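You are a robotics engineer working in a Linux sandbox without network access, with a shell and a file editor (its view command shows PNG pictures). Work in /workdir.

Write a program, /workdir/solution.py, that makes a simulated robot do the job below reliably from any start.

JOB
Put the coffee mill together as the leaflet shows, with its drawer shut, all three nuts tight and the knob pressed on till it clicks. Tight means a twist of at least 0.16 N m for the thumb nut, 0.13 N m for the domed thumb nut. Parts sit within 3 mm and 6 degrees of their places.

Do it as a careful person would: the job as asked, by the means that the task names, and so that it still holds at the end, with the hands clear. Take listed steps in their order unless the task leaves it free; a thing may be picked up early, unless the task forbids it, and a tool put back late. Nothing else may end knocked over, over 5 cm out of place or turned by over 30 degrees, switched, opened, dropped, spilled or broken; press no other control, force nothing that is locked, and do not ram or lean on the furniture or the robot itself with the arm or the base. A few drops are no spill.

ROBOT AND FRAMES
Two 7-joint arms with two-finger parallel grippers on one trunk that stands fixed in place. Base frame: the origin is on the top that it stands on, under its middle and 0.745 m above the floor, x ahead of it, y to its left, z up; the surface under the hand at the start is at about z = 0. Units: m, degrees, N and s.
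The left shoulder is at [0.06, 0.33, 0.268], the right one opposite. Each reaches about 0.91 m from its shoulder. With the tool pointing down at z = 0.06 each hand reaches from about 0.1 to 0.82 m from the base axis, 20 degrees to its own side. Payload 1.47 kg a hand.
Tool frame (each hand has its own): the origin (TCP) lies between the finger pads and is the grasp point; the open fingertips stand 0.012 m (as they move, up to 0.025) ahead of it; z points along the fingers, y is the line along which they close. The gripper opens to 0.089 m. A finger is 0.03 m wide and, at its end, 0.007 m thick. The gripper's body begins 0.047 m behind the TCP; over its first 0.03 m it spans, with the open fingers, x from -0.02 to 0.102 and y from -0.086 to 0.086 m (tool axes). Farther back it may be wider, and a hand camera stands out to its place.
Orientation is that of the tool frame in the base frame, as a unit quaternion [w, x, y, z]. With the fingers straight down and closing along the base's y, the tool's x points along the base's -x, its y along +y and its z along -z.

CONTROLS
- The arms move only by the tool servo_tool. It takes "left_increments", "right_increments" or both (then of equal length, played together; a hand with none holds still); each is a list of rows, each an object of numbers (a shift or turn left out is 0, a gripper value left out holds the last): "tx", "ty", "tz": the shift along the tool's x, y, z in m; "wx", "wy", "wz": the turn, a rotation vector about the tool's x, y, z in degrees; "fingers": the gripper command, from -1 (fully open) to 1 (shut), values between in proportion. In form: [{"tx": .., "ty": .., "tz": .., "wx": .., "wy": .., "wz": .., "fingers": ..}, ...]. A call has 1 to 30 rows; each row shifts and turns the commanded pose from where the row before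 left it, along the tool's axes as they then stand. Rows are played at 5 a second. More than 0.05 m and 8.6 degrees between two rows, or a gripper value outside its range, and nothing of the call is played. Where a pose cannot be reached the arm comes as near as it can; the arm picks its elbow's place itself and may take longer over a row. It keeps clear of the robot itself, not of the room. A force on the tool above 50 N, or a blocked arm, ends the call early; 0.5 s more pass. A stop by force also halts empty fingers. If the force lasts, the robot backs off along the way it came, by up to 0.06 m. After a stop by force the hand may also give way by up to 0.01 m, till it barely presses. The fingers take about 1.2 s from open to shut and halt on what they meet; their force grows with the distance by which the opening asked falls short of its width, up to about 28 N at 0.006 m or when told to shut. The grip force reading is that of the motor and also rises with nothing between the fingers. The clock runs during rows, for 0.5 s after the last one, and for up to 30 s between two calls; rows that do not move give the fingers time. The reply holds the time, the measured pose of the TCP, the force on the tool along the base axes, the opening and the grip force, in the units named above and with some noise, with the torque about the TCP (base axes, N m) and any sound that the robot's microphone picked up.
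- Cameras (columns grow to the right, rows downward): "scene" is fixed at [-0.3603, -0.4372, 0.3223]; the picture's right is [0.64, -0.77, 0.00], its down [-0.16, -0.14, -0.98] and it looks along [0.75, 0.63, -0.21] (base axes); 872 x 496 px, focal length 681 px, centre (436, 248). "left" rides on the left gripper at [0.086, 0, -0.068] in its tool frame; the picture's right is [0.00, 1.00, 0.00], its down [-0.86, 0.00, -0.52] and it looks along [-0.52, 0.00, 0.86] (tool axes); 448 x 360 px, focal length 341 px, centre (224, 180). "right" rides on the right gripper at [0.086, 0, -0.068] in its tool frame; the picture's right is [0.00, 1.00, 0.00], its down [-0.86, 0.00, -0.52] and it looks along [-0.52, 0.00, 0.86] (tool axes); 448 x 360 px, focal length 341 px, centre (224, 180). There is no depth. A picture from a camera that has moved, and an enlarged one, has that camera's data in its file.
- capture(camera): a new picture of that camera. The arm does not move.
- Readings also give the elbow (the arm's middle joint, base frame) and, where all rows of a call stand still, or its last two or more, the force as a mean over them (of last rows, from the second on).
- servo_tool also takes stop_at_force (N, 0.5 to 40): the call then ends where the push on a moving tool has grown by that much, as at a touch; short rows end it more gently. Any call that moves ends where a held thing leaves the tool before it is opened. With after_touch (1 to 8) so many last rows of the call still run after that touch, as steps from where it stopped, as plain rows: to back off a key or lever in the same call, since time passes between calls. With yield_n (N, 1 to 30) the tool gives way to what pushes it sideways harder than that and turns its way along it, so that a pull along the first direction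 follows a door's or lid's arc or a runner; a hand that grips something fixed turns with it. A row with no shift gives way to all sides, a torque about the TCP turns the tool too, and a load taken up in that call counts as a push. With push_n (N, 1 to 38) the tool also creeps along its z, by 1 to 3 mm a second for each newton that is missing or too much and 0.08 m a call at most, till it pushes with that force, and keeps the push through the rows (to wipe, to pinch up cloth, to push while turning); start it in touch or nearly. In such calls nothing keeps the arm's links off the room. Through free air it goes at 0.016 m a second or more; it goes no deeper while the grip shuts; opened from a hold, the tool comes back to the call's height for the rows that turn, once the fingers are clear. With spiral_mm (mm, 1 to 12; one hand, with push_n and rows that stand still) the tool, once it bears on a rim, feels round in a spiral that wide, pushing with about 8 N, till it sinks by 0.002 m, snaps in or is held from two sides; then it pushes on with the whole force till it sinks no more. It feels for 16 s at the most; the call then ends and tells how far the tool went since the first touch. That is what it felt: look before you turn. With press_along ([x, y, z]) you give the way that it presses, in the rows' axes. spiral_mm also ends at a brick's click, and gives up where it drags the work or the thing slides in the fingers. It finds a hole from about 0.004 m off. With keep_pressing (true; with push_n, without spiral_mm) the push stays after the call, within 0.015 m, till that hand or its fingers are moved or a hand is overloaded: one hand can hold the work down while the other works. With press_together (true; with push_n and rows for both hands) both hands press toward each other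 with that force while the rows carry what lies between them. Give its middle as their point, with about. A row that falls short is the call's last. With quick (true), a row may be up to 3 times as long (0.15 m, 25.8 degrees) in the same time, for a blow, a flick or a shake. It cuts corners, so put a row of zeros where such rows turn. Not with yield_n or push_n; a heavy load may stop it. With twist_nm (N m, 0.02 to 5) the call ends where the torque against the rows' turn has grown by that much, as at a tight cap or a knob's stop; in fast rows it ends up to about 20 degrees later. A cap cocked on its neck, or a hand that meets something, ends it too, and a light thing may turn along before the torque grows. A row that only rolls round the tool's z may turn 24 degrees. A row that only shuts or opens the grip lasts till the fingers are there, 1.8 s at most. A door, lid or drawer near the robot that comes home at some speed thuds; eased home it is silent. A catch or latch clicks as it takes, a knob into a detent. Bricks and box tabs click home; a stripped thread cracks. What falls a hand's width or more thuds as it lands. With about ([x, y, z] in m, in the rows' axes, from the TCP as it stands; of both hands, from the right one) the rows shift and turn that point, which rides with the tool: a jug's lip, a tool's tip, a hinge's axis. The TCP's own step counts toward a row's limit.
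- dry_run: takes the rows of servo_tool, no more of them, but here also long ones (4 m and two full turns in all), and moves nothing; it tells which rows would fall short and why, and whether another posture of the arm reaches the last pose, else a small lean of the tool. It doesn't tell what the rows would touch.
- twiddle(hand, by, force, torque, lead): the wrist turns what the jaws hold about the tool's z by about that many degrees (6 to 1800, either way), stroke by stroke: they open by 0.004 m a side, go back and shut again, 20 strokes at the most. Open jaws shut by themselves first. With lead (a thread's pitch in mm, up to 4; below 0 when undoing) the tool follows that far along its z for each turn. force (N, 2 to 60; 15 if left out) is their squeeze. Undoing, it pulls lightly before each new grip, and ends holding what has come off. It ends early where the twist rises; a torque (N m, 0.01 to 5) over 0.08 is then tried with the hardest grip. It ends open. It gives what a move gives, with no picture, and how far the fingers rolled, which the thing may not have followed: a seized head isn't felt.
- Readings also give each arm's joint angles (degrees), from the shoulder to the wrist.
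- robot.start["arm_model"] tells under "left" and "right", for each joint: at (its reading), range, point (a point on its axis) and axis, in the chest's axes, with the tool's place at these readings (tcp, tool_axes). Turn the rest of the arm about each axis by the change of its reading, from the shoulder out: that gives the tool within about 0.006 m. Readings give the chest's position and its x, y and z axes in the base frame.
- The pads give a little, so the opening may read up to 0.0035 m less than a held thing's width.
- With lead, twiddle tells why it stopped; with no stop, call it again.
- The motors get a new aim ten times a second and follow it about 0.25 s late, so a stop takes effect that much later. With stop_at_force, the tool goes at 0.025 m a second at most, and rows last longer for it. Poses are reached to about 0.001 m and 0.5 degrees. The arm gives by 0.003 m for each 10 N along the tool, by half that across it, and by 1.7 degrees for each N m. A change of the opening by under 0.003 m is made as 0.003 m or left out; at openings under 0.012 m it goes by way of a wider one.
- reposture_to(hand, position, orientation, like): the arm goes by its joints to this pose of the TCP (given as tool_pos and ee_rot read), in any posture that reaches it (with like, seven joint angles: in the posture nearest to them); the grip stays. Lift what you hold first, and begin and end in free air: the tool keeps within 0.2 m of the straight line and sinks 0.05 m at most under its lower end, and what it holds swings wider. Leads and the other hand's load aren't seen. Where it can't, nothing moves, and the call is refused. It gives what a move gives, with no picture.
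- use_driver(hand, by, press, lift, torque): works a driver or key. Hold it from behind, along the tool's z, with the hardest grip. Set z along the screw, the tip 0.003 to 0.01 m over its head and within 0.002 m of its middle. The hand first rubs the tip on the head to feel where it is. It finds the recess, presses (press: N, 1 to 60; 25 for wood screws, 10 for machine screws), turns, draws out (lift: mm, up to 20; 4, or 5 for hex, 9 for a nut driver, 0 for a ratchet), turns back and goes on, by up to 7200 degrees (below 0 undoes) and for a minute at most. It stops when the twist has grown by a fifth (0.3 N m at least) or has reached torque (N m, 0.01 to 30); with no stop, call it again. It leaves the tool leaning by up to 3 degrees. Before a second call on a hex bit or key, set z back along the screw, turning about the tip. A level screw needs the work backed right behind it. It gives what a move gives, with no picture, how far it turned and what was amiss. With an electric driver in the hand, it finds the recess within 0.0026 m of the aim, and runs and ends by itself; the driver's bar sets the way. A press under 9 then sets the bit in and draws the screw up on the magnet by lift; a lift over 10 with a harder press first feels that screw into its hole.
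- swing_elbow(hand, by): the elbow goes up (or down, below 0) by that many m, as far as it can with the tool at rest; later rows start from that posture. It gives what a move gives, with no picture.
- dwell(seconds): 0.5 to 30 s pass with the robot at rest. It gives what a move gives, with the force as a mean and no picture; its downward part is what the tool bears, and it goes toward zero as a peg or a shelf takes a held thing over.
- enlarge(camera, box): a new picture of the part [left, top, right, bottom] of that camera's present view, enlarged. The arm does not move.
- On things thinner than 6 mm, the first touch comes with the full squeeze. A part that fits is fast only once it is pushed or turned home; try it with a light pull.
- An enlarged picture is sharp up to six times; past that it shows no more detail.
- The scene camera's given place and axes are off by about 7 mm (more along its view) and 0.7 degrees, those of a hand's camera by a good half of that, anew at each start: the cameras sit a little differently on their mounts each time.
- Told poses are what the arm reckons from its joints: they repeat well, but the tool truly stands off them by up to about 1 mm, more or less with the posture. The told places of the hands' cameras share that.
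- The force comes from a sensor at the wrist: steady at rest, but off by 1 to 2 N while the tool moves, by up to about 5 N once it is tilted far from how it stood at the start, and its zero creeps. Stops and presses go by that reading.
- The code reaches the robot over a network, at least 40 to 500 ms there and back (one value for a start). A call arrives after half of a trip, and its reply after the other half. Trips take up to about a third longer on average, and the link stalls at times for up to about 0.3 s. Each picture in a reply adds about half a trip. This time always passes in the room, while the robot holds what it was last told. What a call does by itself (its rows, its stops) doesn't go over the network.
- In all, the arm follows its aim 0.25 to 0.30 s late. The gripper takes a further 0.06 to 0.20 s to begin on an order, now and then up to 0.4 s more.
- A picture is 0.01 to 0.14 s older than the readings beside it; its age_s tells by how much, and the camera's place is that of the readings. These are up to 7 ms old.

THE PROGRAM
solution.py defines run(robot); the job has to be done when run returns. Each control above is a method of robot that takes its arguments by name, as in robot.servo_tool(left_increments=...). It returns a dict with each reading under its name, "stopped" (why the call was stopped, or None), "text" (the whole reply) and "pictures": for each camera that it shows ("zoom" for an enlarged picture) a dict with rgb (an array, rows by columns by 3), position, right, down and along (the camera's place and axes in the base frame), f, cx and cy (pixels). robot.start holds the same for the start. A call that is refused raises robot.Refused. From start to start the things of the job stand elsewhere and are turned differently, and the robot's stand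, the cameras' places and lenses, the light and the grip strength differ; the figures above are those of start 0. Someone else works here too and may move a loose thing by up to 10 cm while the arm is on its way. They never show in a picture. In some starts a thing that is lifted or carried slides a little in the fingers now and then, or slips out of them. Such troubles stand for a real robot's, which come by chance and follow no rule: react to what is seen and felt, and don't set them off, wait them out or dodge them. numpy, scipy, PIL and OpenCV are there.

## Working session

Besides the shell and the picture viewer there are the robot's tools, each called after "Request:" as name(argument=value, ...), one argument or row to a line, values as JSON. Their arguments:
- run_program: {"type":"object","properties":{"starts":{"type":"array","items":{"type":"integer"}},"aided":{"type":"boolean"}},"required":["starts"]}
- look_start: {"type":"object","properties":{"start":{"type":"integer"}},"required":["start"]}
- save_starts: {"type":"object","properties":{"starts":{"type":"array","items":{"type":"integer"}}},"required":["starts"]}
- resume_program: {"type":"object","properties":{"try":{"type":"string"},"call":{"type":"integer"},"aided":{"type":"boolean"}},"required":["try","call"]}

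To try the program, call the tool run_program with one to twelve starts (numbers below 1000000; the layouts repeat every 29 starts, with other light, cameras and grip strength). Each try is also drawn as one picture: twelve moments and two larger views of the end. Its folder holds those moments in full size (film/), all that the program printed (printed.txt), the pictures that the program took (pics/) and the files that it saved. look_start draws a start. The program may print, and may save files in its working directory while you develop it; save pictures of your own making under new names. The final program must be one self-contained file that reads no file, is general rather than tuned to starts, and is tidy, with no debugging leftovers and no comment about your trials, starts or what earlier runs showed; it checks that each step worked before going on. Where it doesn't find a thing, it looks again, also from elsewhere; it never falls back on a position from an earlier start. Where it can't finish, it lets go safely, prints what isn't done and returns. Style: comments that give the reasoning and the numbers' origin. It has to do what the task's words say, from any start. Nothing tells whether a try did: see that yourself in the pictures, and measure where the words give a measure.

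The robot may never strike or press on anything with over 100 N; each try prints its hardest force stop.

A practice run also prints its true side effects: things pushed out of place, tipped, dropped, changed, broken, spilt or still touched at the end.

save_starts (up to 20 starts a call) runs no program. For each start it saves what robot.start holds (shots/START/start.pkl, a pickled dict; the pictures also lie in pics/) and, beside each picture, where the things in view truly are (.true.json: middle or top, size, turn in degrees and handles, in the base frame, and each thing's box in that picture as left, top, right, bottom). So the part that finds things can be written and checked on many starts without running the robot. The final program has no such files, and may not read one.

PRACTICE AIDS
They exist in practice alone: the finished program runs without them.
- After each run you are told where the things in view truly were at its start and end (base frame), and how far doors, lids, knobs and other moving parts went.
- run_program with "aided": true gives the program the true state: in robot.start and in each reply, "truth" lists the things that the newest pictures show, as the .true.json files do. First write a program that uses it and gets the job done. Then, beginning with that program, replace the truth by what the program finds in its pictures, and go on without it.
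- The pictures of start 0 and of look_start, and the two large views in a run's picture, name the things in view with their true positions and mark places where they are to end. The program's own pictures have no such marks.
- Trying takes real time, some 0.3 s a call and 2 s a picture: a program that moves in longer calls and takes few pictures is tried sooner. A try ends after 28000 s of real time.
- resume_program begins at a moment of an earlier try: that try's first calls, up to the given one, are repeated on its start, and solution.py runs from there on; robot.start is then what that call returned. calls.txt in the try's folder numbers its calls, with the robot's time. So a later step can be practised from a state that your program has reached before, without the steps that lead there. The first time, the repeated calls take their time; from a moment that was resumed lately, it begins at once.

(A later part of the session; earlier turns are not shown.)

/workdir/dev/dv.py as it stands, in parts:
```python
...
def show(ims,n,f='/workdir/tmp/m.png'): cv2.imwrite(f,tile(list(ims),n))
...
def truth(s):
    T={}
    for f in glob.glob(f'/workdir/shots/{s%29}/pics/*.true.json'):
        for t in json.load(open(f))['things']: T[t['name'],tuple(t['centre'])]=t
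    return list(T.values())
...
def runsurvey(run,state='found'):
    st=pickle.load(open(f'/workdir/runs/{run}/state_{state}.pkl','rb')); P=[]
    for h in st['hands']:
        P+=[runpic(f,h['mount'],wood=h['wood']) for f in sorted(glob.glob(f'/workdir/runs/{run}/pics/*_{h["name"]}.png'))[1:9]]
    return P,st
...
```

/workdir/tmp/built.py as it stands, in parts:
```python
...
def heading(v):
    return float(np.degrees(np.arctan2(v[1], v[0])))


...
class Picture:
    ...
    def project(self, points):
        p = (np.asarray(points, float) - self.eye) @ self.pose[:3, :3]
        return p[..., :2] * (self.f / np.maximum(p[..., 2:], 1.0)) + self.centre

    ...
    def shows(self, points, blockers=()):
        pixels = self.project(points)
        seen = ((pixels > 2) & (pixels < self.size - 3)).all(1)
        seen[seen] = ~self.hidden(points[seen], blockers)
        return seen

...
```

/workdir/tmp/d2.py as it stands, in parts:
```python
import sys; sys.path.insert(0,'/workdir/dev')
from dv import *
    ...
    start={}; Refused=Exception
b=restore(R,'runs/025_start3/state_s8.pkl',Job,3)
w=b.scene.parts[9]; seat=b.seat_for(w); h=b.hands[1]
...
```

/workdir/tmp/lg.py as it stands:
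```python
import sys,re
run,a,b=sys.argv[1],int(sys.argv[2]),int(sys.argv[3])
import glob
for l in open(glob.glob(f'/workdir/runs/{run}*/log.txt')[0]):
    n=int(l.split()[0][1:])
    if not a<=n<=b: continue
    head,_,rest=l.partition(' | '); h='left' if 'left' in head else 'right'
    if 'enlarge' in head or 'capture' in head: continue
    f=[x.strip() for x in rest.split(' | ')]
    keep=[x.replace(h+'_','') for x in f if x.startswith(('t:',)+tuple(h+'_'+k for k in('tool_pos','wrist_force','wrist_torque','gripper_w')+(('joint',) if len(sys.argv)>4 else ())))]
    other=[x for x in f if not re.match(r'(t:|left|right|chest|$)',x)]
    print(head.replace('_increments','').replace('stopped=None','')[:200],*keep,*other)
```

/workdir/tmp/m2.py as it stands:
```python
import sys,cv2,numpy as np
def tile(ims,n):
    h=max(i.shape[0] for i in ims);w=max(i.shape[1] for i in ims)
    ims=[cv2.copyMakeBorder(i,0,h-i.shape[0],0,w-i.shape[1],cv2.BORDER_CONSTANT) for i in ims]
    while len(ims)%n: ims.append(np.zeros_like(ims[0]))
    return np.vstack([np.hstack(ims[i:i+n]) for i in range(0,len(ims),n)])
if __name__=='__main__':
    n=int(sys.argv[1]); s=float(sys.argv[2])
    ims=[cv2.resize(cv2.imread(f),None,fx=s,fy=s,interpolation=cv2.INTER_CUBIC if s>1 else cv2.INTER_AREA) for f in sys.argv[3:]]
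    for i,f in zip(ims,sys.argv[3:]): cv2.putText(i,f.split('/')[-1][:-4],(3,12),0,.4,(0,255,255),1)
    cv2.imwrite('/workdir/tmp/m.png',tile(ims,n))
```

View /workdir/start0/pics/000_scene.png

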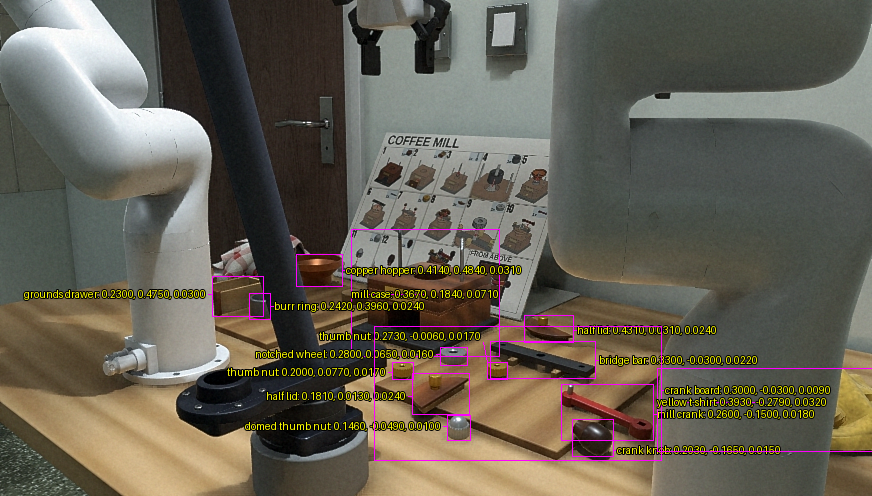

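```bash
cd /workdir && cat runs/025_start0/printed.txt | cut -c1-230 | head -150
```

```text
#43 refused [[ -23.9  -38.    -0.7  133.2   -0.4   84.8 -134.4]
 [  80.9    1.     0.   110.9    0.2   68.   -69.2]] 
#44 refused [[ -23.9  -38.    -0.7  133.2   -0.4   84.8 -134.4]
 [  80.9    1.     0.   110.9    0.2   68.   -69.2]] 
#45 refused [[ -23.9  -38.    -0.7  133.2   -0.4   84.8 -134.4]
 [  80.9    0.8    0.   109.9    0.2   69.2  -69.2]] 
#46 refused [[ -23.9  -38.    -0.7  133.2   -0.4   84.8 -134.4]
 [  80.9    0.1    0.   103.3    0.2   76.4  -69.1]] 
#62 mount right [-3.  -3.1  2.7] [-0.5  0.2 -0.1] [377.6 185.5   0. ] 0.65 
#71 mount left [ 6.3 -1.7 -8.9] [ 0.1  0.3 -0.2] [376.  185.1   0. ] 0.66 
#77 candidate drawer [188. 476.] (0, 0) 0.67 
#84 candidate hopper [412. 488.] (0, 0) 0.86 
#91 candidate bridge bar [332. -28.] (0, 0) 0.84 
#98 candidate crank [ 260. -152.] (0, 0) 0.71 
#105 candidate half lid [432.  32.] (0, 0) 0.77 
#112 candidate half lid [184.  12.] (0, 0) 0.81 
#118 candidate burr ring [244. 396.] (0, 0) 0.75 
#125 candidate knob [ 208. -168.] (0, 180) 0.53 
#132 candidate notched wheel [284.  64.] (0, 180) 0.78 
#139 candidate domed nut [148. -48.] (0, 180) 0.75 
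#144 candidate thumb nut [204.  76.] (0, 180) 0.88 
#149 candidate thumb nut [276.  -4.] (0, 180) 0.89 
#157 candidate spindle [420. 328.] (0, 180) 0.69 
#165 candidate knob [ 208. -168.] (0, 180) 0.45 
#170 candidate knob [ 232. -108.] (0, 180) 0.03 
#177 candidate knob [472. 160.] (0, 180) 0.03 
#188 candidate knob [516. 600.] (0, 180) 0.03 
#196 candidate knob [248.  84.] (0, 180) 0.03 
#203 candidate knob [ 208. -168.] (0, 180) 0.65 
drawer ([231.0, 475.0, 28.0], 0); spindle ([439.0, 304.0, 15.0], 104); burr ring ([243.0, 395.0, 24.0], 0); hopper ([416.0, 484.0, 31.0], 0); bridge bar ([332.0, -29.0, 21.0], 2); thumb nut ([202.0, 78.0, 16.0], 1); thumb nut ([27
=== saved found at call 204  t=269.2 cpu=47
real 281 MB 412
#204 setting down [543.  -93.6   0. ] 0.0 
#204 plan drawer left 0.3 tilt 15 grip [46.7 -0.  30.3] 14 
#215 before pick 0.54 [-0.3 -0.5  0.5] 0.0 [v1]
#223 gripped False 56.0 56 [ 0.1 -0.5  0.7] 
#224 in hand 0.59 [-0.2  0.5  0.1] [ 0.   0.4 -0.3] [v2]
Trying again, as the drawer slipped out of the fingers.
#237 candidate drawer [188. 476.] (0, 0) 0.6 
#237 setting down [582.1 -42.6   0. ] 0.0 
#237 plan drawer left 0.3 tilt 15 grip [46.7 -0.  30.3] 14 
#246 before pick 0.52 [-0.6 -1.3 -0.9] 0.0 [v3]
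#254 gripped False 56.0 56 [0.1 0.1 0. ] 
#255 in hand 0.5 [-0.2  0.4 -0.2] [-0.4  0.6 -1. ] [v4]
#261 in hand 0.58 [-1.1  0.1 -0.1] [ 0.5 -0.2  0.5] [v5]
#264 in hand 0.59 [-1.4  0.   0.1] [ 0.3 -0.2  0.6] [v6]
#269 fed True [-0.2  0.2 -0.7] 
#271 to seat drawer 0.1 tilt 0 
#271 plan drawer right 0.1 tilt 0 grip [20.   0.  30.6] 14 
#284 before pick 0.61 [3.5 1.8 0.6] 1.7 [v7]
#292 gripped False 56.0 56 [ 0.2 -0.7  0.3] 
#293 in hand 0.53 [-0.6 -0.1 -0.6] [-0.1 -1.3 -1. ] [v8]
#299 in hand 0.41 [0.1 0.  0.3] [-0.3  2.8  0.1] [v9]
#300 in hand 0.66 [-3.4 -0.1  6.2] [0.2 5.6 0.6] [v10]
#314 case 0.46 [ 0.6 -0.2  0.1] 0.17 [v11]
#314 base 0.46 [-0.  0. -0.] [v12]
#315 in hand 0.77 [ 0.6 -0.3  0.1] [-0.1  0.1  0.3] [v13]
#317 plinth [ 0.6 -0.2 -1.7] [-0.3  0.2 -0.2] 
#322 slid [ 0.1  0.1 -0. ] [-0.1  0.  -1.1] 
#331 pushed right [-2.5  0.4 -0.3] [-3.8 -1.2 -0.4] 
#340 case 0.72 [0.6 1.2 0.9] -0.64 [v14]
#340 inspect drawer 0.67 [-0.9 -0.8 -0.2] 0.1 [('case', [367, 184, 71], -86.0), ('drawer', [346, 182, 32], -86.0)] [v15]
=== saved s0 at call 341  t=457.9 cpu=66
real 490 MB 412
#341 setting down [495.5 -80.   15.5] 90.0 
#341 plan spindle left 2.4 tilt 15 grip [-20.7   0.   57.7] 14 
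#354 before pick 0.64 [-0.3  0.6  0.8] 103.7 [v16]
#362 gripped False 10.0 9.8 [ 0.1 -0.2 -0.5] 
#363 in hand 0.52 [-0.1  0.2  0.2] [ 0.2 -0.7  0.8] [v17]
#369 in hand 0.58 [-0.1  0.   0.2] [-0.2 -1.5 -1. ] [v18]
#375 in hand 0.64 [-0.2  0.1  0.1] [-0.1 -1.  -0.7] [v19]
#380 fed True [0.  0.3 2.8] 
#382 to seat spindle 4.1 tilt 75 
#382 plan spindle left 4.1 tilt 21 grip [17.7  0.  81.7] 14 
#392 before pick 0.4 [-2.7 -2.5 -8.8] 90.9 [v20]
Trying again, as the spindle isn't where it was.
#404 candidate spindle [524. -64.] (0, 180) 0.64 
#404 setting down [544. -52.   0.] 0.0 
#404 plan spindle right 6.8 tilt 20 grip [20.6  0.  62.5] 14 
Trying again, as the right arm didn't get there (None).
#409 setting down [544. -52.   0.] 0.0 
#409 plan spindle right 8.8 tilt 20 grip [20.6  0.  62.5] 14 
Trying again, as the right arm didn't get there (None).
#415 setting down [544. -52.   0.] 0.0 
#415 plan spindle left 9.4 tilt 20 grip [20.6  0.  62.5] 14 
Trying again, as the right arm didn't get there (stopped in row 3 (right hand): the arm was blocked; the commanded pose is now the measured one).
#417 setting down [544. -52.   0.] 0.0 
#417 plan spindle right 10.8 tilt 20 grip [20.6  0.  62.5] 14 
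Trying again, as the right arm didn't get there (None).
#423 setting down [544. -52.   0.] 0.0 
#423 plan spindle left 11.4 tilt 20 grip [20.6  0.  62.5] 14 
Trying again, as the right arm didn't get there (stopped in row 3 (right hand): the arm was blocked (hand on something outside); the commanded pose is now the measured one).
#425 setting down [544. -52.   0.] 0.0 
#425 plan spindle right 12.8 tilt 20 grip [20.6  0.  62.5] 14 
Trying again, as the right arm didn't get there (None).
#431 setting down [544. -52.   0.] 0.0 
#431 plan spindle left 13.4 tilt 20 grip [20.6  0.  62.5] 14 
Trying again, as the right arm didn't get there (stopped in row 3 (right hand): the arm was blocked; the commanded pose is now the measured one).
#433 setting down [544. -52.   0.] 0.0 
#433 plan spindle right 14.8 tilt 20 grip [20.6  0.  62.5] 14 
Trying again, as the right arm didn't get there (None).
#439 setting down [544. -52.   0.] 0.0 
#439 plan spindle left 15.4 tilt 20 grip [20.6  0.  62.5] 14 
Trying again, as the right arm didn't get there (stopped in row 3 (right hand): the arm was blocked (hand on something outside); the commanded pose is now the measured one).
#441 setting down [495.5 -80.   15.5] 90.0 
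#441 plan spindle left 0.9 tilt 10 grip [-19.1   0.   51.9] 14 
#454 before pick 0.66 [-2.8  0.4 -1.5] 97.7 [v21]
#459 gripped False 10.0 9.8 [-0.5  0.1 -0.1] 
#460 in hand 0.61 [0.  0.2 0.5] [ 0.   0.5 -0.2] [v22]
#464 in hand 0.58 [ 0.   0.1 -0.1] [-0.  -0.1  0. ] [v23]
#466 in hand 0.65 [-0.3  0.2 -0.5] [ 0.1 -0.4 -0.1] [v24]
#471 fed True [ 0.  -0.9  0.5] 
Not fitted: spindle, burr ring, hopper, bridge bar, thumb nut, thumb nut, half lid, half lid, notched wheel, crank, domed nut, knob.
real 804
```

```bash
cd /workdir && cat runs/025_start7/printed.txt | cut -c1-200 | grep -v "candidate" | head -130
```

```text
#43 refused [[ -24.   -38.1   -0.6  133.3   -0.3   84.8 -134.5]
 [  80.9    1.     0.   110.9    0.3   68.   -69.1]] 
#44 refused [[ -24.   -38.1   -0.6  133.3   -0.3   84.8 -134.5]
 [  80.9    1.     0.   110.9    0.3   68.   -69.1]] 
#45 refused [[ -24.   -38.1   -0.6  133.3   -0.3   84.8 -134.5]
 [  80.9    0.8    0.   109.9    0.3   69.2  -69.1]] 
#46 refused [[ -24.   -38.1   -0.6  133.3   -0.3   84.8 -134.5]
 [  80.9    0.1    0.   103.3    0.2   76.5  -69.1]] 
#61 mount right [-0.5  0.1  3. ] [-0.   0.1 -0.1] [349.2  90.5   0. ] 0.69 
#70 mount left [ 0.5  3.6 -6.4] [-0.2 -0.3  0. ] [348.6  90.5   0. ] 0.72 
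drawer ([248.0, 364.0, 29.0], 0); spindle ([493.0, 181.0, 57.0], 0); burr ring ([366.0, 261.0, 24.0], 0); hopper ([426.0, 365.0, 31.0], 0); bridge bar ([381.0, -130.0, 21.0], 1); thumb nut ([202.0, -1
=== saved found at call 164  t=243.1 cpu=37
real 249 MB 402
#164 to seat drawer 0.6 tilt 15 
#164 plan drawer left 0.6 tilt 15 grip [24.1  0.  31.9] 14 
#174 before pick 0.64 [ 0.1 -0.   0.5] 0.0 [v1]
#182 gripped False 55.9 56 [ 0.4 -0.7  4.2] 
#183 in hand 0.72 [-0.1  0.2  0.4] [ 0.4  0.2 -0.2] [v2]
#189 in hand 0.73 [-0.6  0.1 -0.1] [-0.3  0.1  0.1] [v3]
#199 case 0.7 [ 1.1 -0.3  0.2] 0.08 [v4]
#199 base 0.69 [ 0.  -0.1  0.1] [v5]
#200 in hand 0.73 [-0.3  0.1  0.1] [-0.3  0.1  0.2] [v6]
#205 plinth [-0.4 -0.3 -1.7] [ 1.   0.  -0.2] 
#208 slid [ 0.2 -0.1 -0.4] [ 0.7 -0.2 -0.7] 
#218 pushed right [-3.1 -0.4 -0.3] [-5.5  0.1  1. ] 
#227 case 0.8 [-0.4  0.3  0.3] -0.29 [v7]
#227 inspect drawer 0.69 [-0.7 -0.2 -0.8] 0.3 [('case', [340, 90, 71], -90.0), ('drawer', [318, 90, 32], -90.0)] [v8]
=== saved s0 at call 228  t=336.1 cpu=39
real 343 MB 402
#228 to seat spindle 0.0 tilt 0 
#228 plan spindle left 0.0 tilt 0 grip [-0.   0.  81.8] 14 
#243 before pick 0.72 [ 0.1 -0.2 -0.2] 0.0 [v9]
Trying again, as the spindle isn't where it was.
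#243 to seat spindle 0.0 tilt 0 
#243 plan spindle left 0.0 tilt 0 grip [-0.   0.  81.8] 14 
#254 before pick 0.68 [-0.3  0.   0.8] 0.0 [v10]
Trying again, as the spindle isn't where it was.
#254 setting down [248. 536.   0.] 0.0 
#254 plan spindle left 0.0 tilt 0 grip [-0.   0.  81.8] 14 
#265 before pick 0.69 [-0.2  0.5 -3.1] 0.0 [v11]
Trying again, as the spindle isn't where it was.
#265 setting down [248. 536.   0.] 0.0 
#265 plan spindle left 0.0 tilt 0 grip [-0.   0.  81.8] 14 
#279 before pick 0.71 [ 1.1 -0.3  2.2] 0.0 [v12]
#284 gripped False 9.9 9.8 [0.1 0.3 0.4] 
#285 in hand 0.56 [-0.1  0.2  0.3] [0.2 0.5 0.2] [v13]
#291 in hand 0.67 [ 0.  -0.2 -0.3] [ 0.2 -0.1  0.2] [v14]
#296 in hand 0.66 [-0.2 -0.2 -0.1] [ 0.2 -0.  -0. ] [v15]
#301 fed True [0.2 0.3 0.4] 
#303 to seat spindle 0.0 tilt 0 
#303 plan spindle left 0.0 tilt 0 grip [-0.   0.  81.8] 14 
#311 before pick 0.66 [ 0.2  0.5 -0.2] 0.0 [v16]
#319 gripped False 9.9 9.8 [-0.2 -0.2  0.3] 
#320 in hand 0.61 [0.2 0.1 0. ] [-0.2  0.5  0.1] [v17]
#326 in hand 0.62 [-0.2 -0.1 -0.5] [ 0.5 -0.5  0.1] [v18]
#336 case 0.79 [-0.9  0.  -0.7] 0.18 [v19]
#336 base 0.78 [-0.1  0.   0.1] [v20]
#337 in hand 0.62 [-0.3 -0.1 -0.4] [ 0.4 -0.4  0. ] [v21]
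#343 in hand 0.65 [-0.3 -0.2 -0.1] [-0.2  0.1 -0.2] [v22]
#346 fed True [ 0.2  0.  -0.1] 
#356 case 0.81 [-0.  -0.   0.1] 0.04 [v23]
#356 inspect spindle 0.62 [-0.2 -0.6  1.3] 0.0 [('case', [340, 90, 71], -90.0), ('spindle', [348, 90, 109], -106.0)] [v24]
=== saved s1 at call 357  t=496.2 cpu=45
real 491 MB 402
#357 to seat burr ring 3.5 tilt 30 
#357 plan burr ring left 3.5 tilt 30 grip [-1.2  0.  44. ] 14 
#369 before pick 0.91 [ 0.3 -0.2 -0.3] 0.0 [v25]
#377 gripped False 45.5 46 [-0.1  1.4  1.2] 
#378 in hand 0.72 [-0.   0.5 -0.1] [ 0.5 -0.1 -0.1] [v26]
#384 in hand 0.91 [ 0.7 -0.1  0.3] [-0.2 -0.2  0.2] [v27]
#396 case 0.84 [ 0.1 -0.   0.2] -0.07 [v28]
#396 base 0.87 [-0.1 -0.1  0.1] [v29]
#397 in hand 0.91 [ 0.1  0.1 -0.4] [-0.2 -0.2  0.5] [v30]
#403 in hand 0.84 [ 0.4  0.1 -0.2] [-0.2  0.2  0.1] [v31]
#408 fed True [ 0.1  0.4 -0.5] 
#422 case 0.82 [-0.1 -0.2 -0.2] 0.02 [v32]
#422 inspect burr ring 0.88 [1.1 0.2 0. ] 0.0 [('case', [340, 90, 71], -90.0), ('ring', [349, 90, 80], 175.0)] [v33]
=== saved s2 at call 423  t=583.0 cpu=51
real 585 MB 402
#423 to seat hopper 1.1 tilt 0 
#423 plan hopper left 1.1 tilt 0 grip [ 0.  43.4 57.6] 14 
#435 before pick 0.82 [-0.5 -0.   0.5] 0.0 [v34]
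#443 gripped False 5.5 5.2 [0.3 0.3 0.1] 
#444 in hand 0.71 [-0.5 -0.3  0.6] [-0.5 -0.1 -0.1] [v35]
Trying again, as the hopper slipped out of the fingers.
#458 to seat hopper 1.1 tilt 0 
#458 plan hopper left 1.1 tilt 0 grip [ 0.  43.4 57.6] 14 
#467 before pick 0.8 [-0.6 -0.6  0.7] 0.0 [v36]
#475 gripped False 5.5 5.2 [0.  0.5 0.1] 
#476 in hand 0.7 [-0.  -0.3  1.2] [-0.5 -0.3  0. ] [v37]
Trying again, as the hopper slipped out of the fingers.
#490 setting down [240. 548.   0.] 0.0 
#490 plan hopper left 0.7 tilt 0 grip [-0.  43.4 57.6] 14 
#499 before pick 0.82 [-0.2 -0.4  0.4] 0.0 [v38]
#507 gripped False 5.3 5.2 [-0.1  0.3  0. ] 
#508 in hand 0.76 [0.4 0.3 0.6] [ 0.6 -0.3 -0.1] [v39]
#514 in hand 0.7 [-0.2  0.3  0.7] [ 0.  -0.2 -0.1] [v40]
#520 in hand 0.68 [-0.4  0.2  0.9] [-0.1 -0.  -0.1] [v41]
#522 fed True [-0.3 -0.4  0.4] 
#524 to seat hopper 1.1 tilt 0 
#524 plan hopper left 1.1 tilt 0 grip [ 0.  43.4 57.6] 14 
#533 before pick 0.78 [ 1.4 -0.8 -0.3] 0.0 [v42]
#541 gripped False 5.5 5.2 [ 0.5 -0.3  0.2] 
#542 in hand 0.66 [-0.4 -0.2  0.9] [-0.6 -0.5  0.1] [v43]
#548 in hand 0.77 [ 0.5 -0.2 -0.2] [1.2 0.2 0.1] [v44]
#560 case 0.8 [0.6 0.2 0.4] 0.1 [v45]
#560 base 0.75 [0.2 0.  0.3] [v46]
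#561 in hand 0.27 [-0.2  0.   0.3] [ 0.7  0.7 -0.1] [v47]
#562 in hand 0.63 [-1.  -0.   6.9] [ 1.7 -0.2  0.1] [v48]
#568 in hand 0.69 [ 0.5 -0.  -1. ] [ 0.8 -0.1 -0. ] [v49]
#570 fed False [-0.7 -0.6 -3. ] 
#582 case 0.75 [-0.3 -0.3 -0.3] -0.02 [v50]
#582 inspect hopper 0.82 [1.3 0.2 0.1] 0.0 [('case', [340, 90, 71], -90.0), ('hopper', [349, 90, 101], 4.0), ('board', [350, 310, 13], -90.0)] [v51]
=== saved s3 at call 583  t=796.7 cpu=65
real 823 MB 402
#583 to seat bridge bar 0.2 tilt 0 
#583 plan bridge bar left 0.2 tilt 1 grip [-0.  -0.  22.3] 14 
#595 before pick 0.83 [-0.6 -0.3  0.7] 0.0 [v52]
#600 gripped False 22.1 22 [0.1 0.6 0.1] 
#601 in hand 0.85 [-0.4 -0.1  0.3] [-0.3  0.3 -0.3] [v53]
#607 in hand 0.83 [-0.2 -0.2  0. ] [-0.4 -0.8  0.1] [v54]
#619 case 0.82 [-0.3  0.2 -0.5] -0.09 [v55]
#619 base 0.8 [-0.   0.1  0. ] [v56]
#620 in hand 0.83 [-0.  -0.1 -0.1] [-0.4 -0.9  0.1] [v57]
#626 in hand 0.81 [ 0.1 -0.2  0.9] [-0.2  0.6  0.1] [v58]
#631 fed True [0.3 0.4 0. ] 
#645 case 0.85 [ 0.1 -0.  -0.1] 0.06 [v59]
#645 inspect bridge bar 0.8 [ 0.7  0.5 -0.1] 0.0 [('case', [340, 90, 71], -90.0), ('bar', [349, 91, 126], -90.0)] [v60]
=== saved s4 at call 646  t=872.1 cpu=67
real 916 MB 402
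```

```bash
cd /workdir && python3 tmp/lg.py 025_start7 440 450; echo; python3 tmp/lg.py 025_start7 474 480; echo; python3 tmp/lg.py 025_start0 222 230; echo; grep -n "slipped" -B4 runs/025_start1/printed.txt | cut -c1-200; python3 tmp/lg.py 025_start0 403 418 j
```

```text
#440 servo_tool {'left': '3 rows'}  t: 608.6 tool_pos: [0.4677, 0.3579, 0.0679] wrist_force: [0.3, 0.2, 0.0] wrist_torque: [-0.02, 0.07, 0.03] gripper_width: 0.0191
#441 servo_tool {'left': '3 rows'}  t: 610.0 tool_pos: [0.4684, 0.3594, 0.0677] wrist_force: [0.2, 0.1, 0.0] wrist_torque: [-0.01, 0.06, 0.01] gripper_width: 0.0191
#442 servo_tool {'left': '1 rows'}  t: 611.6 tool_pos: [0.4684, 0.3595, 0.0676] wrist_force: [0.3, 0.6, 0.2] wrist_torque: [-0.04, 0.07, -0.01] gripper_width: 0.0055
#443 servo_tool {'left': '1 rows'}  t: 612.5 tool_pos: [0.4684, 0.3594, 0.0676] wrist_force: [0.3, 0.3, 0.1] wrist_torque: [0.01, 0.07, 0.0] gripper_width: 0.0055
#445 servo_tool {'left': '5 rows'}  t: 614.7 tool_pos: [0.468, 0.3588, 0.088] wrist_force: [0.3, 0.0, -1.2] wrist_torque: [-0.01, 0.02, 0.02] gripper_width: 0.0055
#446 servo_tool {'left': '10 rows'} stopped=stopped in row 10 (left hand): the held thing left the tool; the commanded pose is now the measured one t: 617.5 tool_pos: [0.4672, 0.358, 0.2799] wrist_force: [0.4, -0.1, 0.2] wrist_torque: [0.03, 0.08, 0.02] gripper_width: 0.0 heard: thud stopped in row 10 (left hand): the held thing left the tool; the commanded pose is now the measured one
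#447 dry_run {'left': '1 rows'}  every row is in reach
#448 servo_tool {'left': '5 rows'}  t: 619.5 tool_pos: [0.4155, 0.309, 0.2944] wrist_force: [0.1, 1.0, 0.5] wrist_torque: [-0.12, 0.05, 0.02] gripper_width: 0.0
#450 reposture_to {'hand': 'left', 'position': [0.5428136879137153, 0.3240068552234032, 0.2723585843202157], 'like': [0.8170398287120618, 1.6740638929655434, -0.0008683417313432828, 107.50368855260449 t: 622.5 tool_pos: [0.5429, 0.3239, 0.2729] wrist_force: [0.3, 0.2, 0.1] wrist_torque: [-0.02, 0.07, 0.01] gripper_width: 0.0

#474 servo_tool {'left': '1 rows'}  t: 657.7 tool_pos: [0.4926, 0.3656, 0.0682] wrist_force: [0.0, 0.4, 0.1] wrist_torque: [-0.02, 0.05, 0.0] gripper_width: 0.0055
#475 servo_tool {'left': '1 rows'}  t: 658.7 tool_pos: [0.4926, 0.3656, 0.0682] wrist_force: [0.0, 0.5, 0.1] wrist_torque: [-0.02, 0.05, 0.0] gripper_width: 0.0055
#477 servo_tool {'left': '5 rows'}  t: 660.8 tool_pos: [0.4926, 0.3657, 0.0881] wrist_force: [0.2, 0.1, -1.4] wrist_torque: [-0.03, 0.0, 0.01] gripper_width: 0.0055
#478 servo_tool {'left': '10 rows'} stopped=stopped in row 10 (left hand): the held thing left the tool; the commanded pose is now the measured one t: 663.7 tool_pos: [0.4931, 0.3646, 0.2806] wrist_force: [0.4, 0.2, 0.1] wrist_torque: [-0.02, 0.09, 0.02] gripper_width: 0.0 heard: thud stopped in row 10 (left hand): the held thing left the tool; the commanded pose is now the measured one
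#479 dry_run {'left': '1 rows'}  every row is in reach
#480 servo_tool {'left': '5 rows'}  t: 665.7 tool_pos: [0.4427, 0.315, 0.2948] wrist_force: [0.1, 0.8, 0.4] wrist_torque: [-0.09, 0.04, 0.02] gripper_width: 0.0

#222 servo_tool {'left': '1 rows'}  t: 300.9 tool_pos: [0.2425, 0.4744, 0.0399] wrist_force: [0.1, -0.4, -0.2] wrist_torque: [0.08, 0.01, -0.01] gripper_width: 0.056
#223 servo_tool {'left': '1 rows'}  t: 301.7 tool_pos: [0.2425, 0.4745, 0.0399] wrist_force: [0.1, -0.5, 0.7] wrist_torque: [0.06, 0.03, -0.02] gripper_width: 0.056
#225 servo_tool {'left': '5 rows'}  t: 303.5 tool_pos: [0.2422, 0.4745, 0.0598] wrist_force: [0.5, -0.1, -1.2] wrist_torque: [0.02, 0.08, 0.0] gripper_width: 0.056
#226 servo_tool {'left': '14 rows'} stopped=stopped in row 12 (left hand): the held thing left the tool; the commanded pose is now the measured one t: 306.8 tool_pos: [0.2411, 0.4752, 0.3337] wrist_force: [-0.1, -0.2, -0.6] wrist_torque: [0.04, 0.0, 0.0] gripper_width: 0.0196 heard: thud stopped in row 12 (left hand): the held thing left the tool; the commanded pose is now the measured one
#227 reposture_to {'hand': 'left', 'position': [0.28490327695365997, 0.47521526117439794, 0.2944624486586905], 'like': [-39.70943957946663, -52.93901596224212, -0.04347681041427648, 149.98195171039436 t: 308.1 tool_pos: [0.2854, 0.4754, 0.2944] wrist_force: [-0.9, -0.1, -0.3] wrist_torque: [0.02, -0.15, -0.01] gripper_width: 0.0
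#229 reposture_to {'hand': 'left', 'position': [0.2505205743964015, 0.5983412377351668, 0.2723342024613611], 'like': [-54.786511617498356, -28.549232204100235, 0.0004200896111095126, 136.3066938537218 t: 310.5 tool_pos: [0.2502, 0.5988, 0.2725] wrist_force: [-0.4, -0.4, -0.2] wrist_torque: [0.06, -0.07, -0.01] gripper_width: 0.0

93-#384 plan hopper left 1.0 tilt 0 grip [ 0.  43.4 57.6] 14 
94-#396 before pick 0.83 [ 0.4  0.5 -0.2] 0.0 [v32]
95-#400 gripped False 5.6 5.2 [-0.4  0.4  0.2] 
96-#401 in hand 0.79 [-0.2 -0.  -0. ] [-0.  -0.3 -0. ] [v33]
97:Trying again, as the hopper slipped out of the fingers.
#403 reposture_to {'hand': 'right', 'position': [0.566388076400013, -0.07148440146667781, 0.1609137598796412], 'like': [27.08705472185926, 22.124748699387563, -0.0009109524100092896, 99.28421127157138 t: 568.5 tool_pos: [0.567, -0.0712, 0.1609] wrist_force: [-0.4, -0.1, -0.6] wrist_torque: [0.01, -0.05, 0.01] gripper_width: 0.0888 joint angles: [25.9, 22.2, 1.4, 99.2, -0.9, 58.4, 37.5]
#405 reposture_to {'hand': 'right', 'position': [0.5697579212455771, -0.03973889039342869, 0.07418877548840146], 'like': [29.34830253754325, 50.09069409502866, 0.011108118292509152, 66.45683333825866, t: 577.8 tool_pos: [0.57, -0.0397, 0.0737] wrist_force: [-0.4, 0.0, -0.2] wrist_torque: [-0.01, -0.07, 0.01] gripper_width: 0.0888 joint angles: [29.2, 50.3, 0.2, 66.2, 0.6, 83.6, 1.9]
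#406 servo_tool {'right': '1 rows'}  t: 579.4 tool_pos: [0.5699, -0.0393, 0.0743] wrist_force: [-0.5, -0.2, -0.4] wrist_torque: [0.01, -0.07, 0.0] gripper_width: 0.0236 joint angles: [29.2, 50.3, 0.3, 66.1, 0.5, 83.7, 2.0]
#408 servo_tool {'right': '4 rows'}  t: 581.0 tool_pos: [0.5835, -0.0697, 0.0788] wrist_force: [-20.7, 10.6, -3.5] wrist_torque: [-0.62, -0.59, 2.49] gripper_width: 0.0236 joint angles: [27.3, 49.9, 0.1, 66.0, -2.3, 84.5, -4.7]
#409 servo_tool {'right': '5 rows'}  t: 582.6 tool_pos: [0.5835, -0.0698, 0.0788] wrist_force: [-20.9, 10.4, -3.4] wrist_torque: [-0.63, -0.6, 2.48] gripper_width: 0.0236 joint angles: [27.3, 49.9, 0.1, 66.0, -2.3, 84.6, -4.7]
#410 dry_run {'right': '1 rows'}  every row is in reach
#411 servo_tool {'right': '4 rows'}  t: 589.9 tool_pos: [0.5765, -0.0488, 0.0745] wrist_force: [-23.7, -3.0, -0.5] wrist_torque: [0.04, -1.17, 0.61] gripper_width: 0.0236 joint angles: [27.9, 48.9, 0.0, 68.5, 1.6, 81.3, 4.1]
#412 servo_tool {'right': '1 rows'}  t: 590.7 tool_pos: [0.5765, -0.0488, 0.0745] wrist_force: [-23.7, -2.9, -0.7] wrist_torque: [0.03, -1.15, 0.62] gripper_width: 0.0236 joint angles: [27.9, 48.8, 0.0, 68.6, 1.6, 81.3, 4.0]
#414 servo_tool {'right': '4 rows'}  t: 592.2 tool_pos: [0.5834, -0.0709, 0.0785] wrist_force: [-39.9, 19.8, -6.0] wrist_torque: [-1.09, -1.12, 4.75] gripper_width: 0.0236 joint angles: [26.9, 49.4, 0.4, 67.0, -2.2, 83.8, -4.6]
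#415 servo_tool {'right': '5 rows'}  t: 593.8 tool_pos: [0.5835, -0.071, 0.0785] wrist_force: [-39.8, 19.9, -6.3] wrist_torque: [-1.17, -1.11, 4.75] gripper_width: 0.0236 joint angles: [26.9, 49.4, 0.4, 67.0, -2.3, 83.8, -4.5]
#416 servo_tool {'right': '6 rows'} stopped=stopped in row 3 (right hand): the arm was blocked; the commanded pose is now the measured one t: 600.9 tool_pos: [0.5575, -0.0797, 0.0949] wrist_force: [-0.6, -0.3, -0.5] wrist_torque: [0.01, -0.08, 0.01] gripper_width: 0.0236 joint angles: [26.7, 46.6, 0.7, 69.4, -1.5, 88.7, -2.5] the right wrist leant on something, up to 77 N hardest press of base, trunk or arm so far: 69 N stops so far: 1 stopped in row 3 (right hand): the arm was blocked; the commanded pose is now the measured one
#417 servo_tool {'right': '5 rows'}  t: 602.5 tool_pos: [0.5576, -0.0797, 0.0949] wrist_force: [-0.6, -0.2, -0.8] wrist_torque: [-0.01, -0.07, 0.01] gripper_width: 0.0236 joint angles: [26.7, 46.6, 0.7, 69.4, -1.5, 88.7, -2.5] hardest press of base, trunk or arm so far: 69 N stops so far: 1
#418 dry_run {'right': '1 rows'}  every row is in reach
```

```bash
cd /workdir && python3 - <<'E'
import sys; sys.path.insert(0,'dev')
from dv import *
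for s in range(29):
    T=truth(s); print(s,[(t['name'][:14],[round(1000*x) for x in t['centre']],t.get('yaw',t.get('turn'))) for t in T if not any(k in t['name'] for k in('nut','lid','wheel','crank k','mill crank','burr','hopper','bar','drawer'))])
E
```

```text
0 [('mill case', [367, 184, 71], -86.0), ('crank board', [300, -30, 9], -90.0), ('yellow t-shirt', [393, -279, 32], None)]
1 [('mill case', [290, 40, 71], -90.0), ('crank board', [300, -180, 9], -90.0), ('yellow t-shirt', [393, -428, 32], None)]
2 [('mill case', [340, 90, 71], -90.0), ('crank board', [350, -130, 9], -90.0), ('mill leaflet', [630, 210, 133], -90.0)]
3 [('mill case', [340, 90, 71], -90.0), ('crank board', [350, -130, 9], -90.0)]
4 [('mill case', [338, 44, 71], -90.0), ('crank board', [350, -180, 9], -90.0), ('mill leaflet', [630, 160, 133], -90.0)]
5 [('mill case', [332, 97, 71], -91.0), ('crank board', [350, -130, 9], -90.0)]
6 [('mill case', [284, 90, 71], 180.0), ('mill leaflet', [630, 210, 133], -90.0), ('crank board', [350, -130, 9], -90.0), ('yellow t-shirt', [443, -378, 32], None)]
7 [('mill case', [340, 90, 71], -90.0), ('crank board', [350, -130, 9], -90.0), ('mill leaflet', [633, 223, 133], -90.0)]
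8 [('mill case', [271, 133, 71], -92.0), ('mill leaflet', [584, 276, 133], -90.0), ('crank board', [300, -80, 9], -90.0), ('yellow t-shirt', [393, -328, 32], None)]
9 [('mill case', [340, 90, 71], -90.0), ('mill leaflet', [619, 109, 133], -91.0)]
10 [('mill case', [340, 190, 71], -90.0), ('crank board', [350, -30, 9], -90.0)]
11 [('mill case', [340, 140, 71], -90.0), ('crank board', [350, -80, 9], -90.0), ('mill leaflet', [622, 247, 133], -91.0)]
12 [('mill case', [285, 193, 71], -87.0), ('mill leaflet', [578, 306, 133], -91.0), ('crank board', [300, -30, 9], -90.0), ('red-checked to', [420, 636, 26], None)]
13 [('mill case', [321, 94, 71], -93.0), ('mill leaflet', [624, 206, 133], -90.0)]
14 [('mill case', [327, 98, 71], -91.0), ('mill leaflet', [614, 216, 133], -89.0), ('crank board', [350, -130, 9], -90.0)]
15 [('mill case', [340, 90, 71], -90.0), ('mill leaflet', [617, 219, 133], -90.0)]
16 [('mill case', [325, -11, 71], -88.0), ('mill leaflet', [630, 110, 133], -90.0), ('crank board', [350, -230, 9], -90.0)]
17 [('mill case', [284, 87, 71], -85.0), ('mill leaflet', [630, 210, 133], -90.0)]
18 [('mill case', [282, 141, 71], -85.0), ('mill leaflet', [578, 259, 133], -90.0), ('crank board', [300, -80, 9], -90.0)]
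19 [('mill case', [332, 85, 71], -92.0), ('mill leaflet', [631, 236, 133], -91.0)]
20 [('mill case', [331, 83, 71], -89.0), ('crank board', [350, -130, 9], -90.0), ('mill leaflet', [628, 181, 133], -89.0), ('yellow t-shirt', [443, -378, 32], None)]
21 [('mill case', [290, 90, 71], -90.0), ('mill leaflet', [580, 210, 133], -90.0), ('crank board', [300, -130, 9], -90.0)]
22 [('mill case', [340, 190, 71], -90.0), ('mill leaflet', [622, 294, 133], -88.0)]
23 [('mill case', [340, 90, 71], -90.0), ('crank board', [350, -130, 9], -90.0), ('mill leaflet', [630, 210, 133], -90.0)]
24 [('mill case', [340, 90, 71], -90.0), ('mill leaflet', [630, 210, 133], -90.0)]
25 [('mill case', [340, 90, 71], -90.0), ('crank board', [350, -130, 9], -90.0), ('yellow t-shirt', [443, -378, 32], None)]
26 [('mill case', [318, 95, 71], -90.0), ('crank board', [350, -130, 9], -90.0), ('mill leaflet', [630, 210, 133], -90.0)]
27 [('mill case', [295, 94, 71], 92.0), ('crank board', [350, -130, 9], -90.0), ('yellow t-shirt', [443, -379, 32], None)]
28 [('mill case', [288, 95, 71], -94.0), ('mill leaflet', [630, 230, 133], -89.0), ('crank board', [350, -130, 9], -90.0)]
```

```bash
cd /workdir && cat > tmp/w1.py <<'E'
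import sys; sys.path.insert(0,'/workdir/dev')
from dv import *
ims=[]
for run in ('025_start0','025_start1','025_start3'):
    P,st=runsurvey(run)
    xs,ys=np.arange(900,0,-2.),np.arange(800,-700,-2.)
    G=np.stack(np.meshgrid(xs,ys,0,indexing='ij'),-1)[:,:,0]
    tot=np.zeros(G.shape,np.float32); cnt=np.zeros(G.shape[:2],np.float32)+1e-3
    for p in P:
        pts=G.reshape(-1,3); seen=p.shows(pts).reshape(G.shape[:2]); px=p.project(pts).reshape(*G.shape[:2],2).astype(np.float32)
        im=cv2.remap(p.rgb,px,None,cv2.INTER_LINEAR); tot+=im*seen[...,None]; cnt+=seen
    im=np.uint8(tot/cnt[...,None])[:,:,::-1].copy()
    for x in range(100,900,100): cv2.line(im,(0,(900-x)//2),(20,(900-x)//2),(0,255,255)); cv2.putText(im,str(x),(22,(900-x)//2+4),0,.4,(0,255,255))
    ims.append(im); print(run,st['leaflet'][:2,3],heading(st['leaflet'][:,0]))
show(ims,2)
E
python3 tmp/w1.py
```

```text
025_start0 [483.7  309.96] 0.3585325602225505
025_start1 [473.03 109.94] 4.042863613688095
025_start3 [532.7  210.41] -0.10004910236286751
```

View /workdir/tmp/m.png

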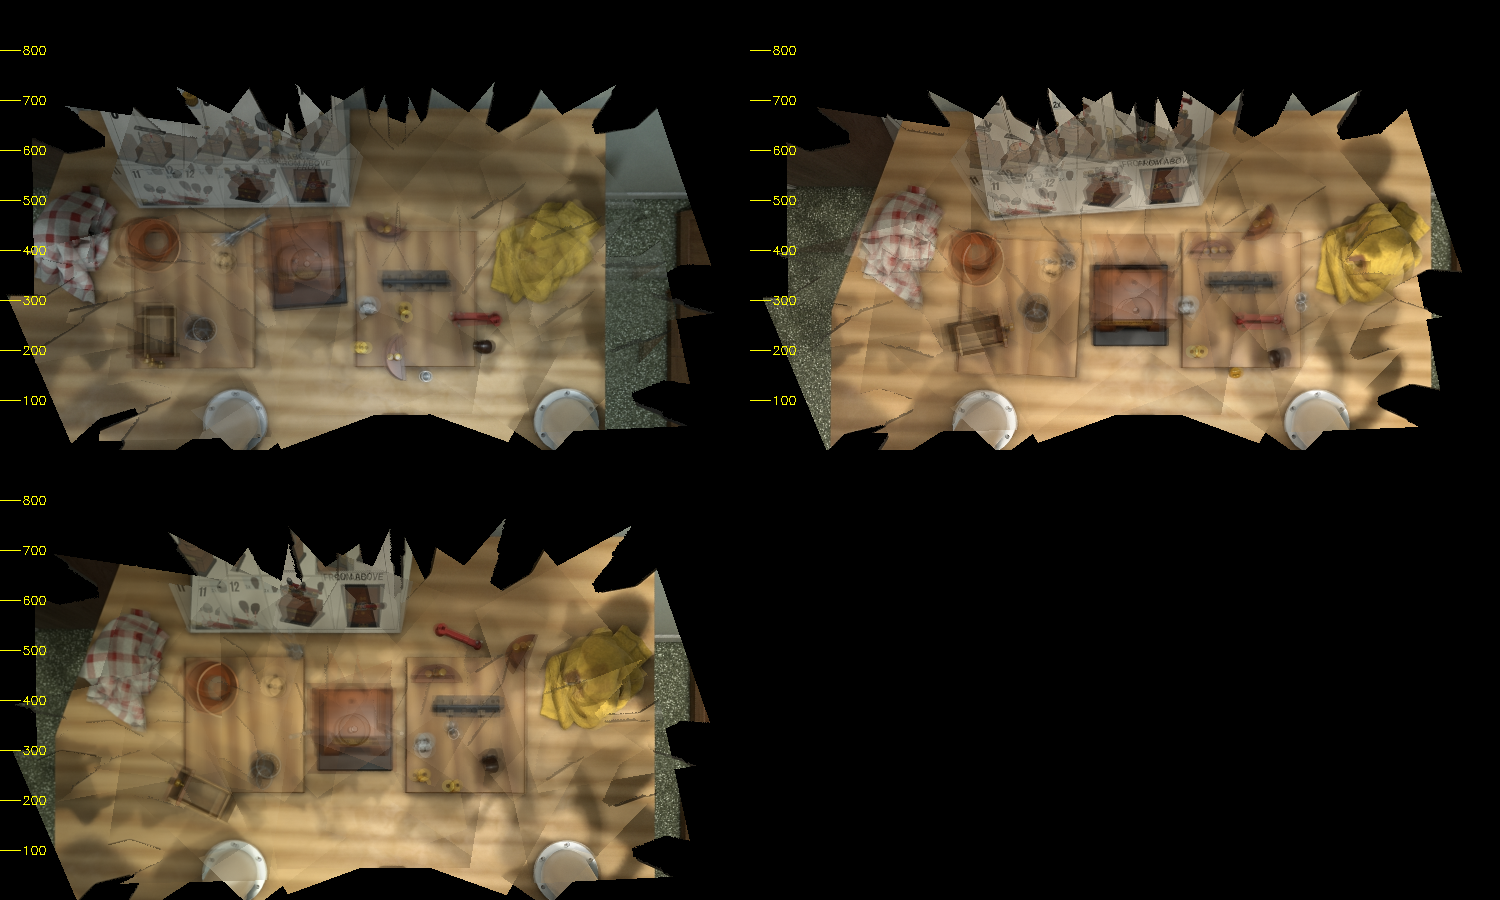

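```bash
cd /workdir && grep -v "candidate" runs/025_start7/printed.txt | cut -c1-170 | sed -n '150,290p' | grep -v "twiddle\|case \|base "
```

```text
#762 inspect thumb nut 0.8 [-0.2 -0.1 -0.8] 0.0 [('case', [340, 90, 71], -90.0), ('nut', [399, -15, 17], -62.0), ('nut', [348, 35, 136], -35.0), ('nut', [498, -201, 10], 
=== saved s5 at call 763  t=1222.2 cpu=75
real 1587 MB 402
#763 to seat thumb nut 1.0 tilt 0 
#763 plan thumb nut left 1.0 tilt 1 grip [-0.   0.  28.9] 14 
#774 before pick 0.87 [-0.4 -0.9  0.8] 0.0 [v72]
#782 gripped False 23.2 23.2 [ 0.8 -0.1  0.5] 
#783 in hand 0.95 [-0.1  0.1 -0.1] [0.5 0.8 0. ] [v73]
#789 in hand 0.93 [-0.9 -0.2  0.7] [-0.4  0.   0.1] [v74]
#800 in hand 0.93 [-0.9 -0.2  0.5] [-0.6 -0.   0.1] [v77]
#803 in hand 0.94 [-0.7 -0.1  0.4] [-0.3  0.4  0. ] [v78]
#808 fed True [-0.5  0.1  4.7] 
#810 in hand 0.94 [-0.6  0.1  0.3] [ 0.3  0.8 -0.1] [v79]
#815 felt round [0.  1.3 0. ] [-0.3  0.2  5.2] [ 0.4 -0.1  0.8] 
#821 felt round [-0.  -1.3  0. ] [-0.1 -1.5  5.6] [0.2 0.5 0. ] 
#827 felt round [1.3 0.  0. ] [ 1.7 -0.1  6.3] [0.4 0.4 0.8] 
#833 felt round [-1.3  0.   0. ] [-0.8 -0.6  0.7] [0.6 0.1 0.4] 
#845 before turning 0.88 [-0.5  0.1  6.8] 0.0 [v80]
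#878 inspect thumb nut 0.85 [-0.   0.1  1.6] 0.0 [('case', [340, 90, 71], -90.0), ('nut', [348, 145, 138], -65.0), ('nut', [348, 35, 137], -35.0), ('nut', [498, -201, 10]
#888 before turning 0.85 [-1.8  0.3 -0.3] 0.0 [v83]
#906 inspect thumb nut 0.88 [-0.4  0.   0.2] 0.0 [('case', [340, 90, 71], -90.0), ('nut', [348, 145, 138], -65.0), ('nut', [348, 35, 137], -35.0), ('nut', [498, -201, 10]
#916 inspect thumb nut 0.83 [-0.3  0.4  1.3] 0.0 [('case', [340, 90, 71], -90.0), ('nut', [348, 145, 138], -65.0), ('nut', [348, 35, 137], -35.0), ('nut', [498, -201, 10]
=== saved s6 at call 917  t=1577.4 cpu=83
real 2182 MB 402
#917 to seat half lid 0.7 tilt 0 
#917 plan half lid right 0.7 tilt 1 grip [33.  -0.  38.9] 14 
#929 before pick 0.78 [1.  0.1 1.7] 0.0 [v88]
#937 gripped False 14.0 13.8 [0.5 0.1 0.5] 
#938 in hand 0.72 [-0.3 -0.1  0.3] [0.8 0.7 0.7] [v89]
#942 in hand 0.74 [ 0.1 -0.1  0.3] [ 0.1 -0.2 -0. ] [v90]
#955 in hand 0.74 [-0.  -0.   0.4] [ 0.1 -0.1 -0.1] [v93]
#961 in hand 0.73 [ 0.4 -0.1  0.1] [ 0.7 -1.2  0.4] [v94]
#966 fed True [0.1 0.6 1.1] 
#978 inspect half lid 0.79 [-0.7  1.3  0.2] 0.7 [('case', [340, 90, 71], -90.0), ('lid', [378, 91, 129], -90.0), ('lid', [533, -121, 14], 39.0)] [v96]
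=== saved s7 at call 979  t=1655.5 cpu=87
real 2288 MB 402
#979 to seat half lid 0.7 tilt 0 
#979 plan half lid right 0.7 tilt 1 grip [33.   0.  38.9] 14 
#990 before pick 0.76 [ 0.7 -0.7  0.3] 0.0 [v97]
#998 gripped False 14.0 13.8 [0.8 0.1 0.1] 
#999 in hand 0.6 [-0.2 -0.1  0.2] [1.6 2.  0.8] [v98]
#1005 in hand 0.71 [ 0.5 -0.1  0.7] [-0.7 -0.7 -0.1] [v99]
#1018 in hand 0.7 [ 0.5 -0.3  0.5] [-0.5 -0.7  0. ] [v102]
#1024 in hand 0.65 [-0.2 -0.   0.9] [-0.8 -1.   0.5] [v103]
#1029 fed True [-0.6  0.1  7.1] 
#1031 in hand 0.65 [0.5 0.1 0.6] [-0.6  1.1  0.2] [v104]
#1036 felt round [0.  1.3 0. ] [-0.3  1.5  7.3] [0.3 0.1 0.9] 
#1042 felt round [-0.  -1.3  0. ] [ 0.  -1.3  7.3] [0.9 0.4 0.4] 
#1048 felt round [1.3 0.  0. ] [1.7 0.5 8.6] [-0.1 -0.1  0.4] 
#1054 felt round [-1.3  0.   0. ] [-1.   0.3  6.6] [0.8 0.2 0.4] 
#1056 in hand 0.59 [ 0.4 -0.2 -0.1] [ 0.6 -2.5 -1. ] [v105]
#1060 felt round [1.7 1.7 0. ] [2.1 1.  9.5] [-1.3  0.2  0.2] 
#1066 felt round [-1.7 -1.7  0. ] [-1.3 -1.2  7. ] [1.3 0.1 0.5] 
#1072 felt round [-1.7  1.7  0. ] [-1.3  1.6  6.8] [ 0.5 -0.1  1.1] 
#1078 felt round [ 1.7 -1.7  0. ] [ 1.8 -1.   8.2] [-0.2  0.3  0.2] 
#1080 in hand 0.65 [ 0.3 -0.2  0. ] [-0.3 -1.7 -1. ] [v106]
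#1085 felt round [0.  2.4 0. ] [0.5 2.6 7.6] [0.7 0.2 0. ] 
#1088 felt round [-0.  -2.4  0. ] [-0.4 -2.4  7.1] [0.9 0.2 0.4] 
#1094 felt round [2.4 0.  0. ] [2.8 0.3 9.1] [-2.6  0.3  0.5] 
#1100 felt round [-2.4  0.   0. ] [-2.1  0.2  6.8] [1.1 0.1 0.6] 
Trying again, as the half lid doesn't go on.
#1101 to seat half lid 2.1 tilt 0 
#1104 in hand 0.73 [-0.5 -0.1 -0.2] [ 1.1 -3.5 -1.2] [v107]
#1119 in hand 0.7 [ 0.1 -0.2  0. ] [-0.3 -0.3 -0.1] [v110]
#1125 in hand 0.64 [-0.6 -0.2 -0.1] [ 0.  -0.4  0.8] [v111]
#1130 fed True [-0.2  1.1  7.2] 
#1132 in hand 0.64 [ 0.2 -0.2  0.2] [-0.   3.8 -0.2] [v112]
#1137 felt round [0. 0. 0.] [-0.3  0.5  0.5] [ 0.9 -0.2  0.8] 
#1149 inspect half lid 0.83 [0.4 0.8 0.5] 0.7 [('case', [340, 90, 71], -90.0), ('lid', [378, 91, 129], -90.0), ('lid', [320, 91, 129], 90.0)] [v114]
=== saved s8 at call 1150  t=1863.5 cpu=91
real 2704 MB 402
#1150 making room crank [318.  262.8  10. ] 
#1150 plan crank left 1.4 tilt 0 grip [29.   0.  28.8] 14 
#1163 before pick 0.68 [-1.  -0.6  0.2] 0.0 [v115]
#1169 gripped False 12.0 11.6 [ 0.5 -0.2 -0.3] 
#1170 in hand 0.67 [-0.2 -0.   0.4] [ 0.2 -0.3 -0. ] [v116]
#1176 in hand 0.73 [-0.3 -0.1 -0. ] [ 0.2  0.1 -0. ] [v117]
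#1182 in hand 0.72 [-0.2 -0.2  0.2] [ 0.1 -0.1  0.1] [v118]
#1187 fed True [0.2 0.8 0.5] 
Trying again, as no way was found to handle the notched wheel.
Trying again, as no way was found to handle the notched wheel.
Trying again, as no way was found to handle the notched wheel.
Trying again, as no way was found to handle the notched wheel.
#1231 to seat notched wheel 2.7 tilt 0 
#1231 plan notched wheel left 2.7 tilt 0 grip [-0.   0.  26.8] 14 
#1245 before pick 0.85 [-0.4 -0.3  0.3] 0.0 [v119]
#1253 gripped False 34.0 33.2 [ 0.7  0.2 -0.3] 
#1254 in hand 0.91 [-0.3 -0.   0.5] [0.5 0.2 0. ] [v120]
Trying again, as the left hand has no free way.
#1255 to seat notched wheel 0.0 tilt 0 
Trying again, as the left hand has no free way.
#1255 setting down [ 148. -148.    0.] 0.0 
Trying again, as the left hand has no free way.
#1255 setting down [ 148. -148.    0.] 0.0 
Trying again, as the left hand has no free way.
#1255 setting down [ 148. -148.    0.] 0.0 
Trying again, as the left hand has no free way.
#1255 setting down [ 148. -148.    0.] 0.0 
Trying again, as the left hand has no free way.
#1255 setting down [ 148. -148.    0.] 0.0 
Trying again, as the left hand has no free way.
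Not fitted: notched wheel, crank, domed nut, knob.
real 2935
```

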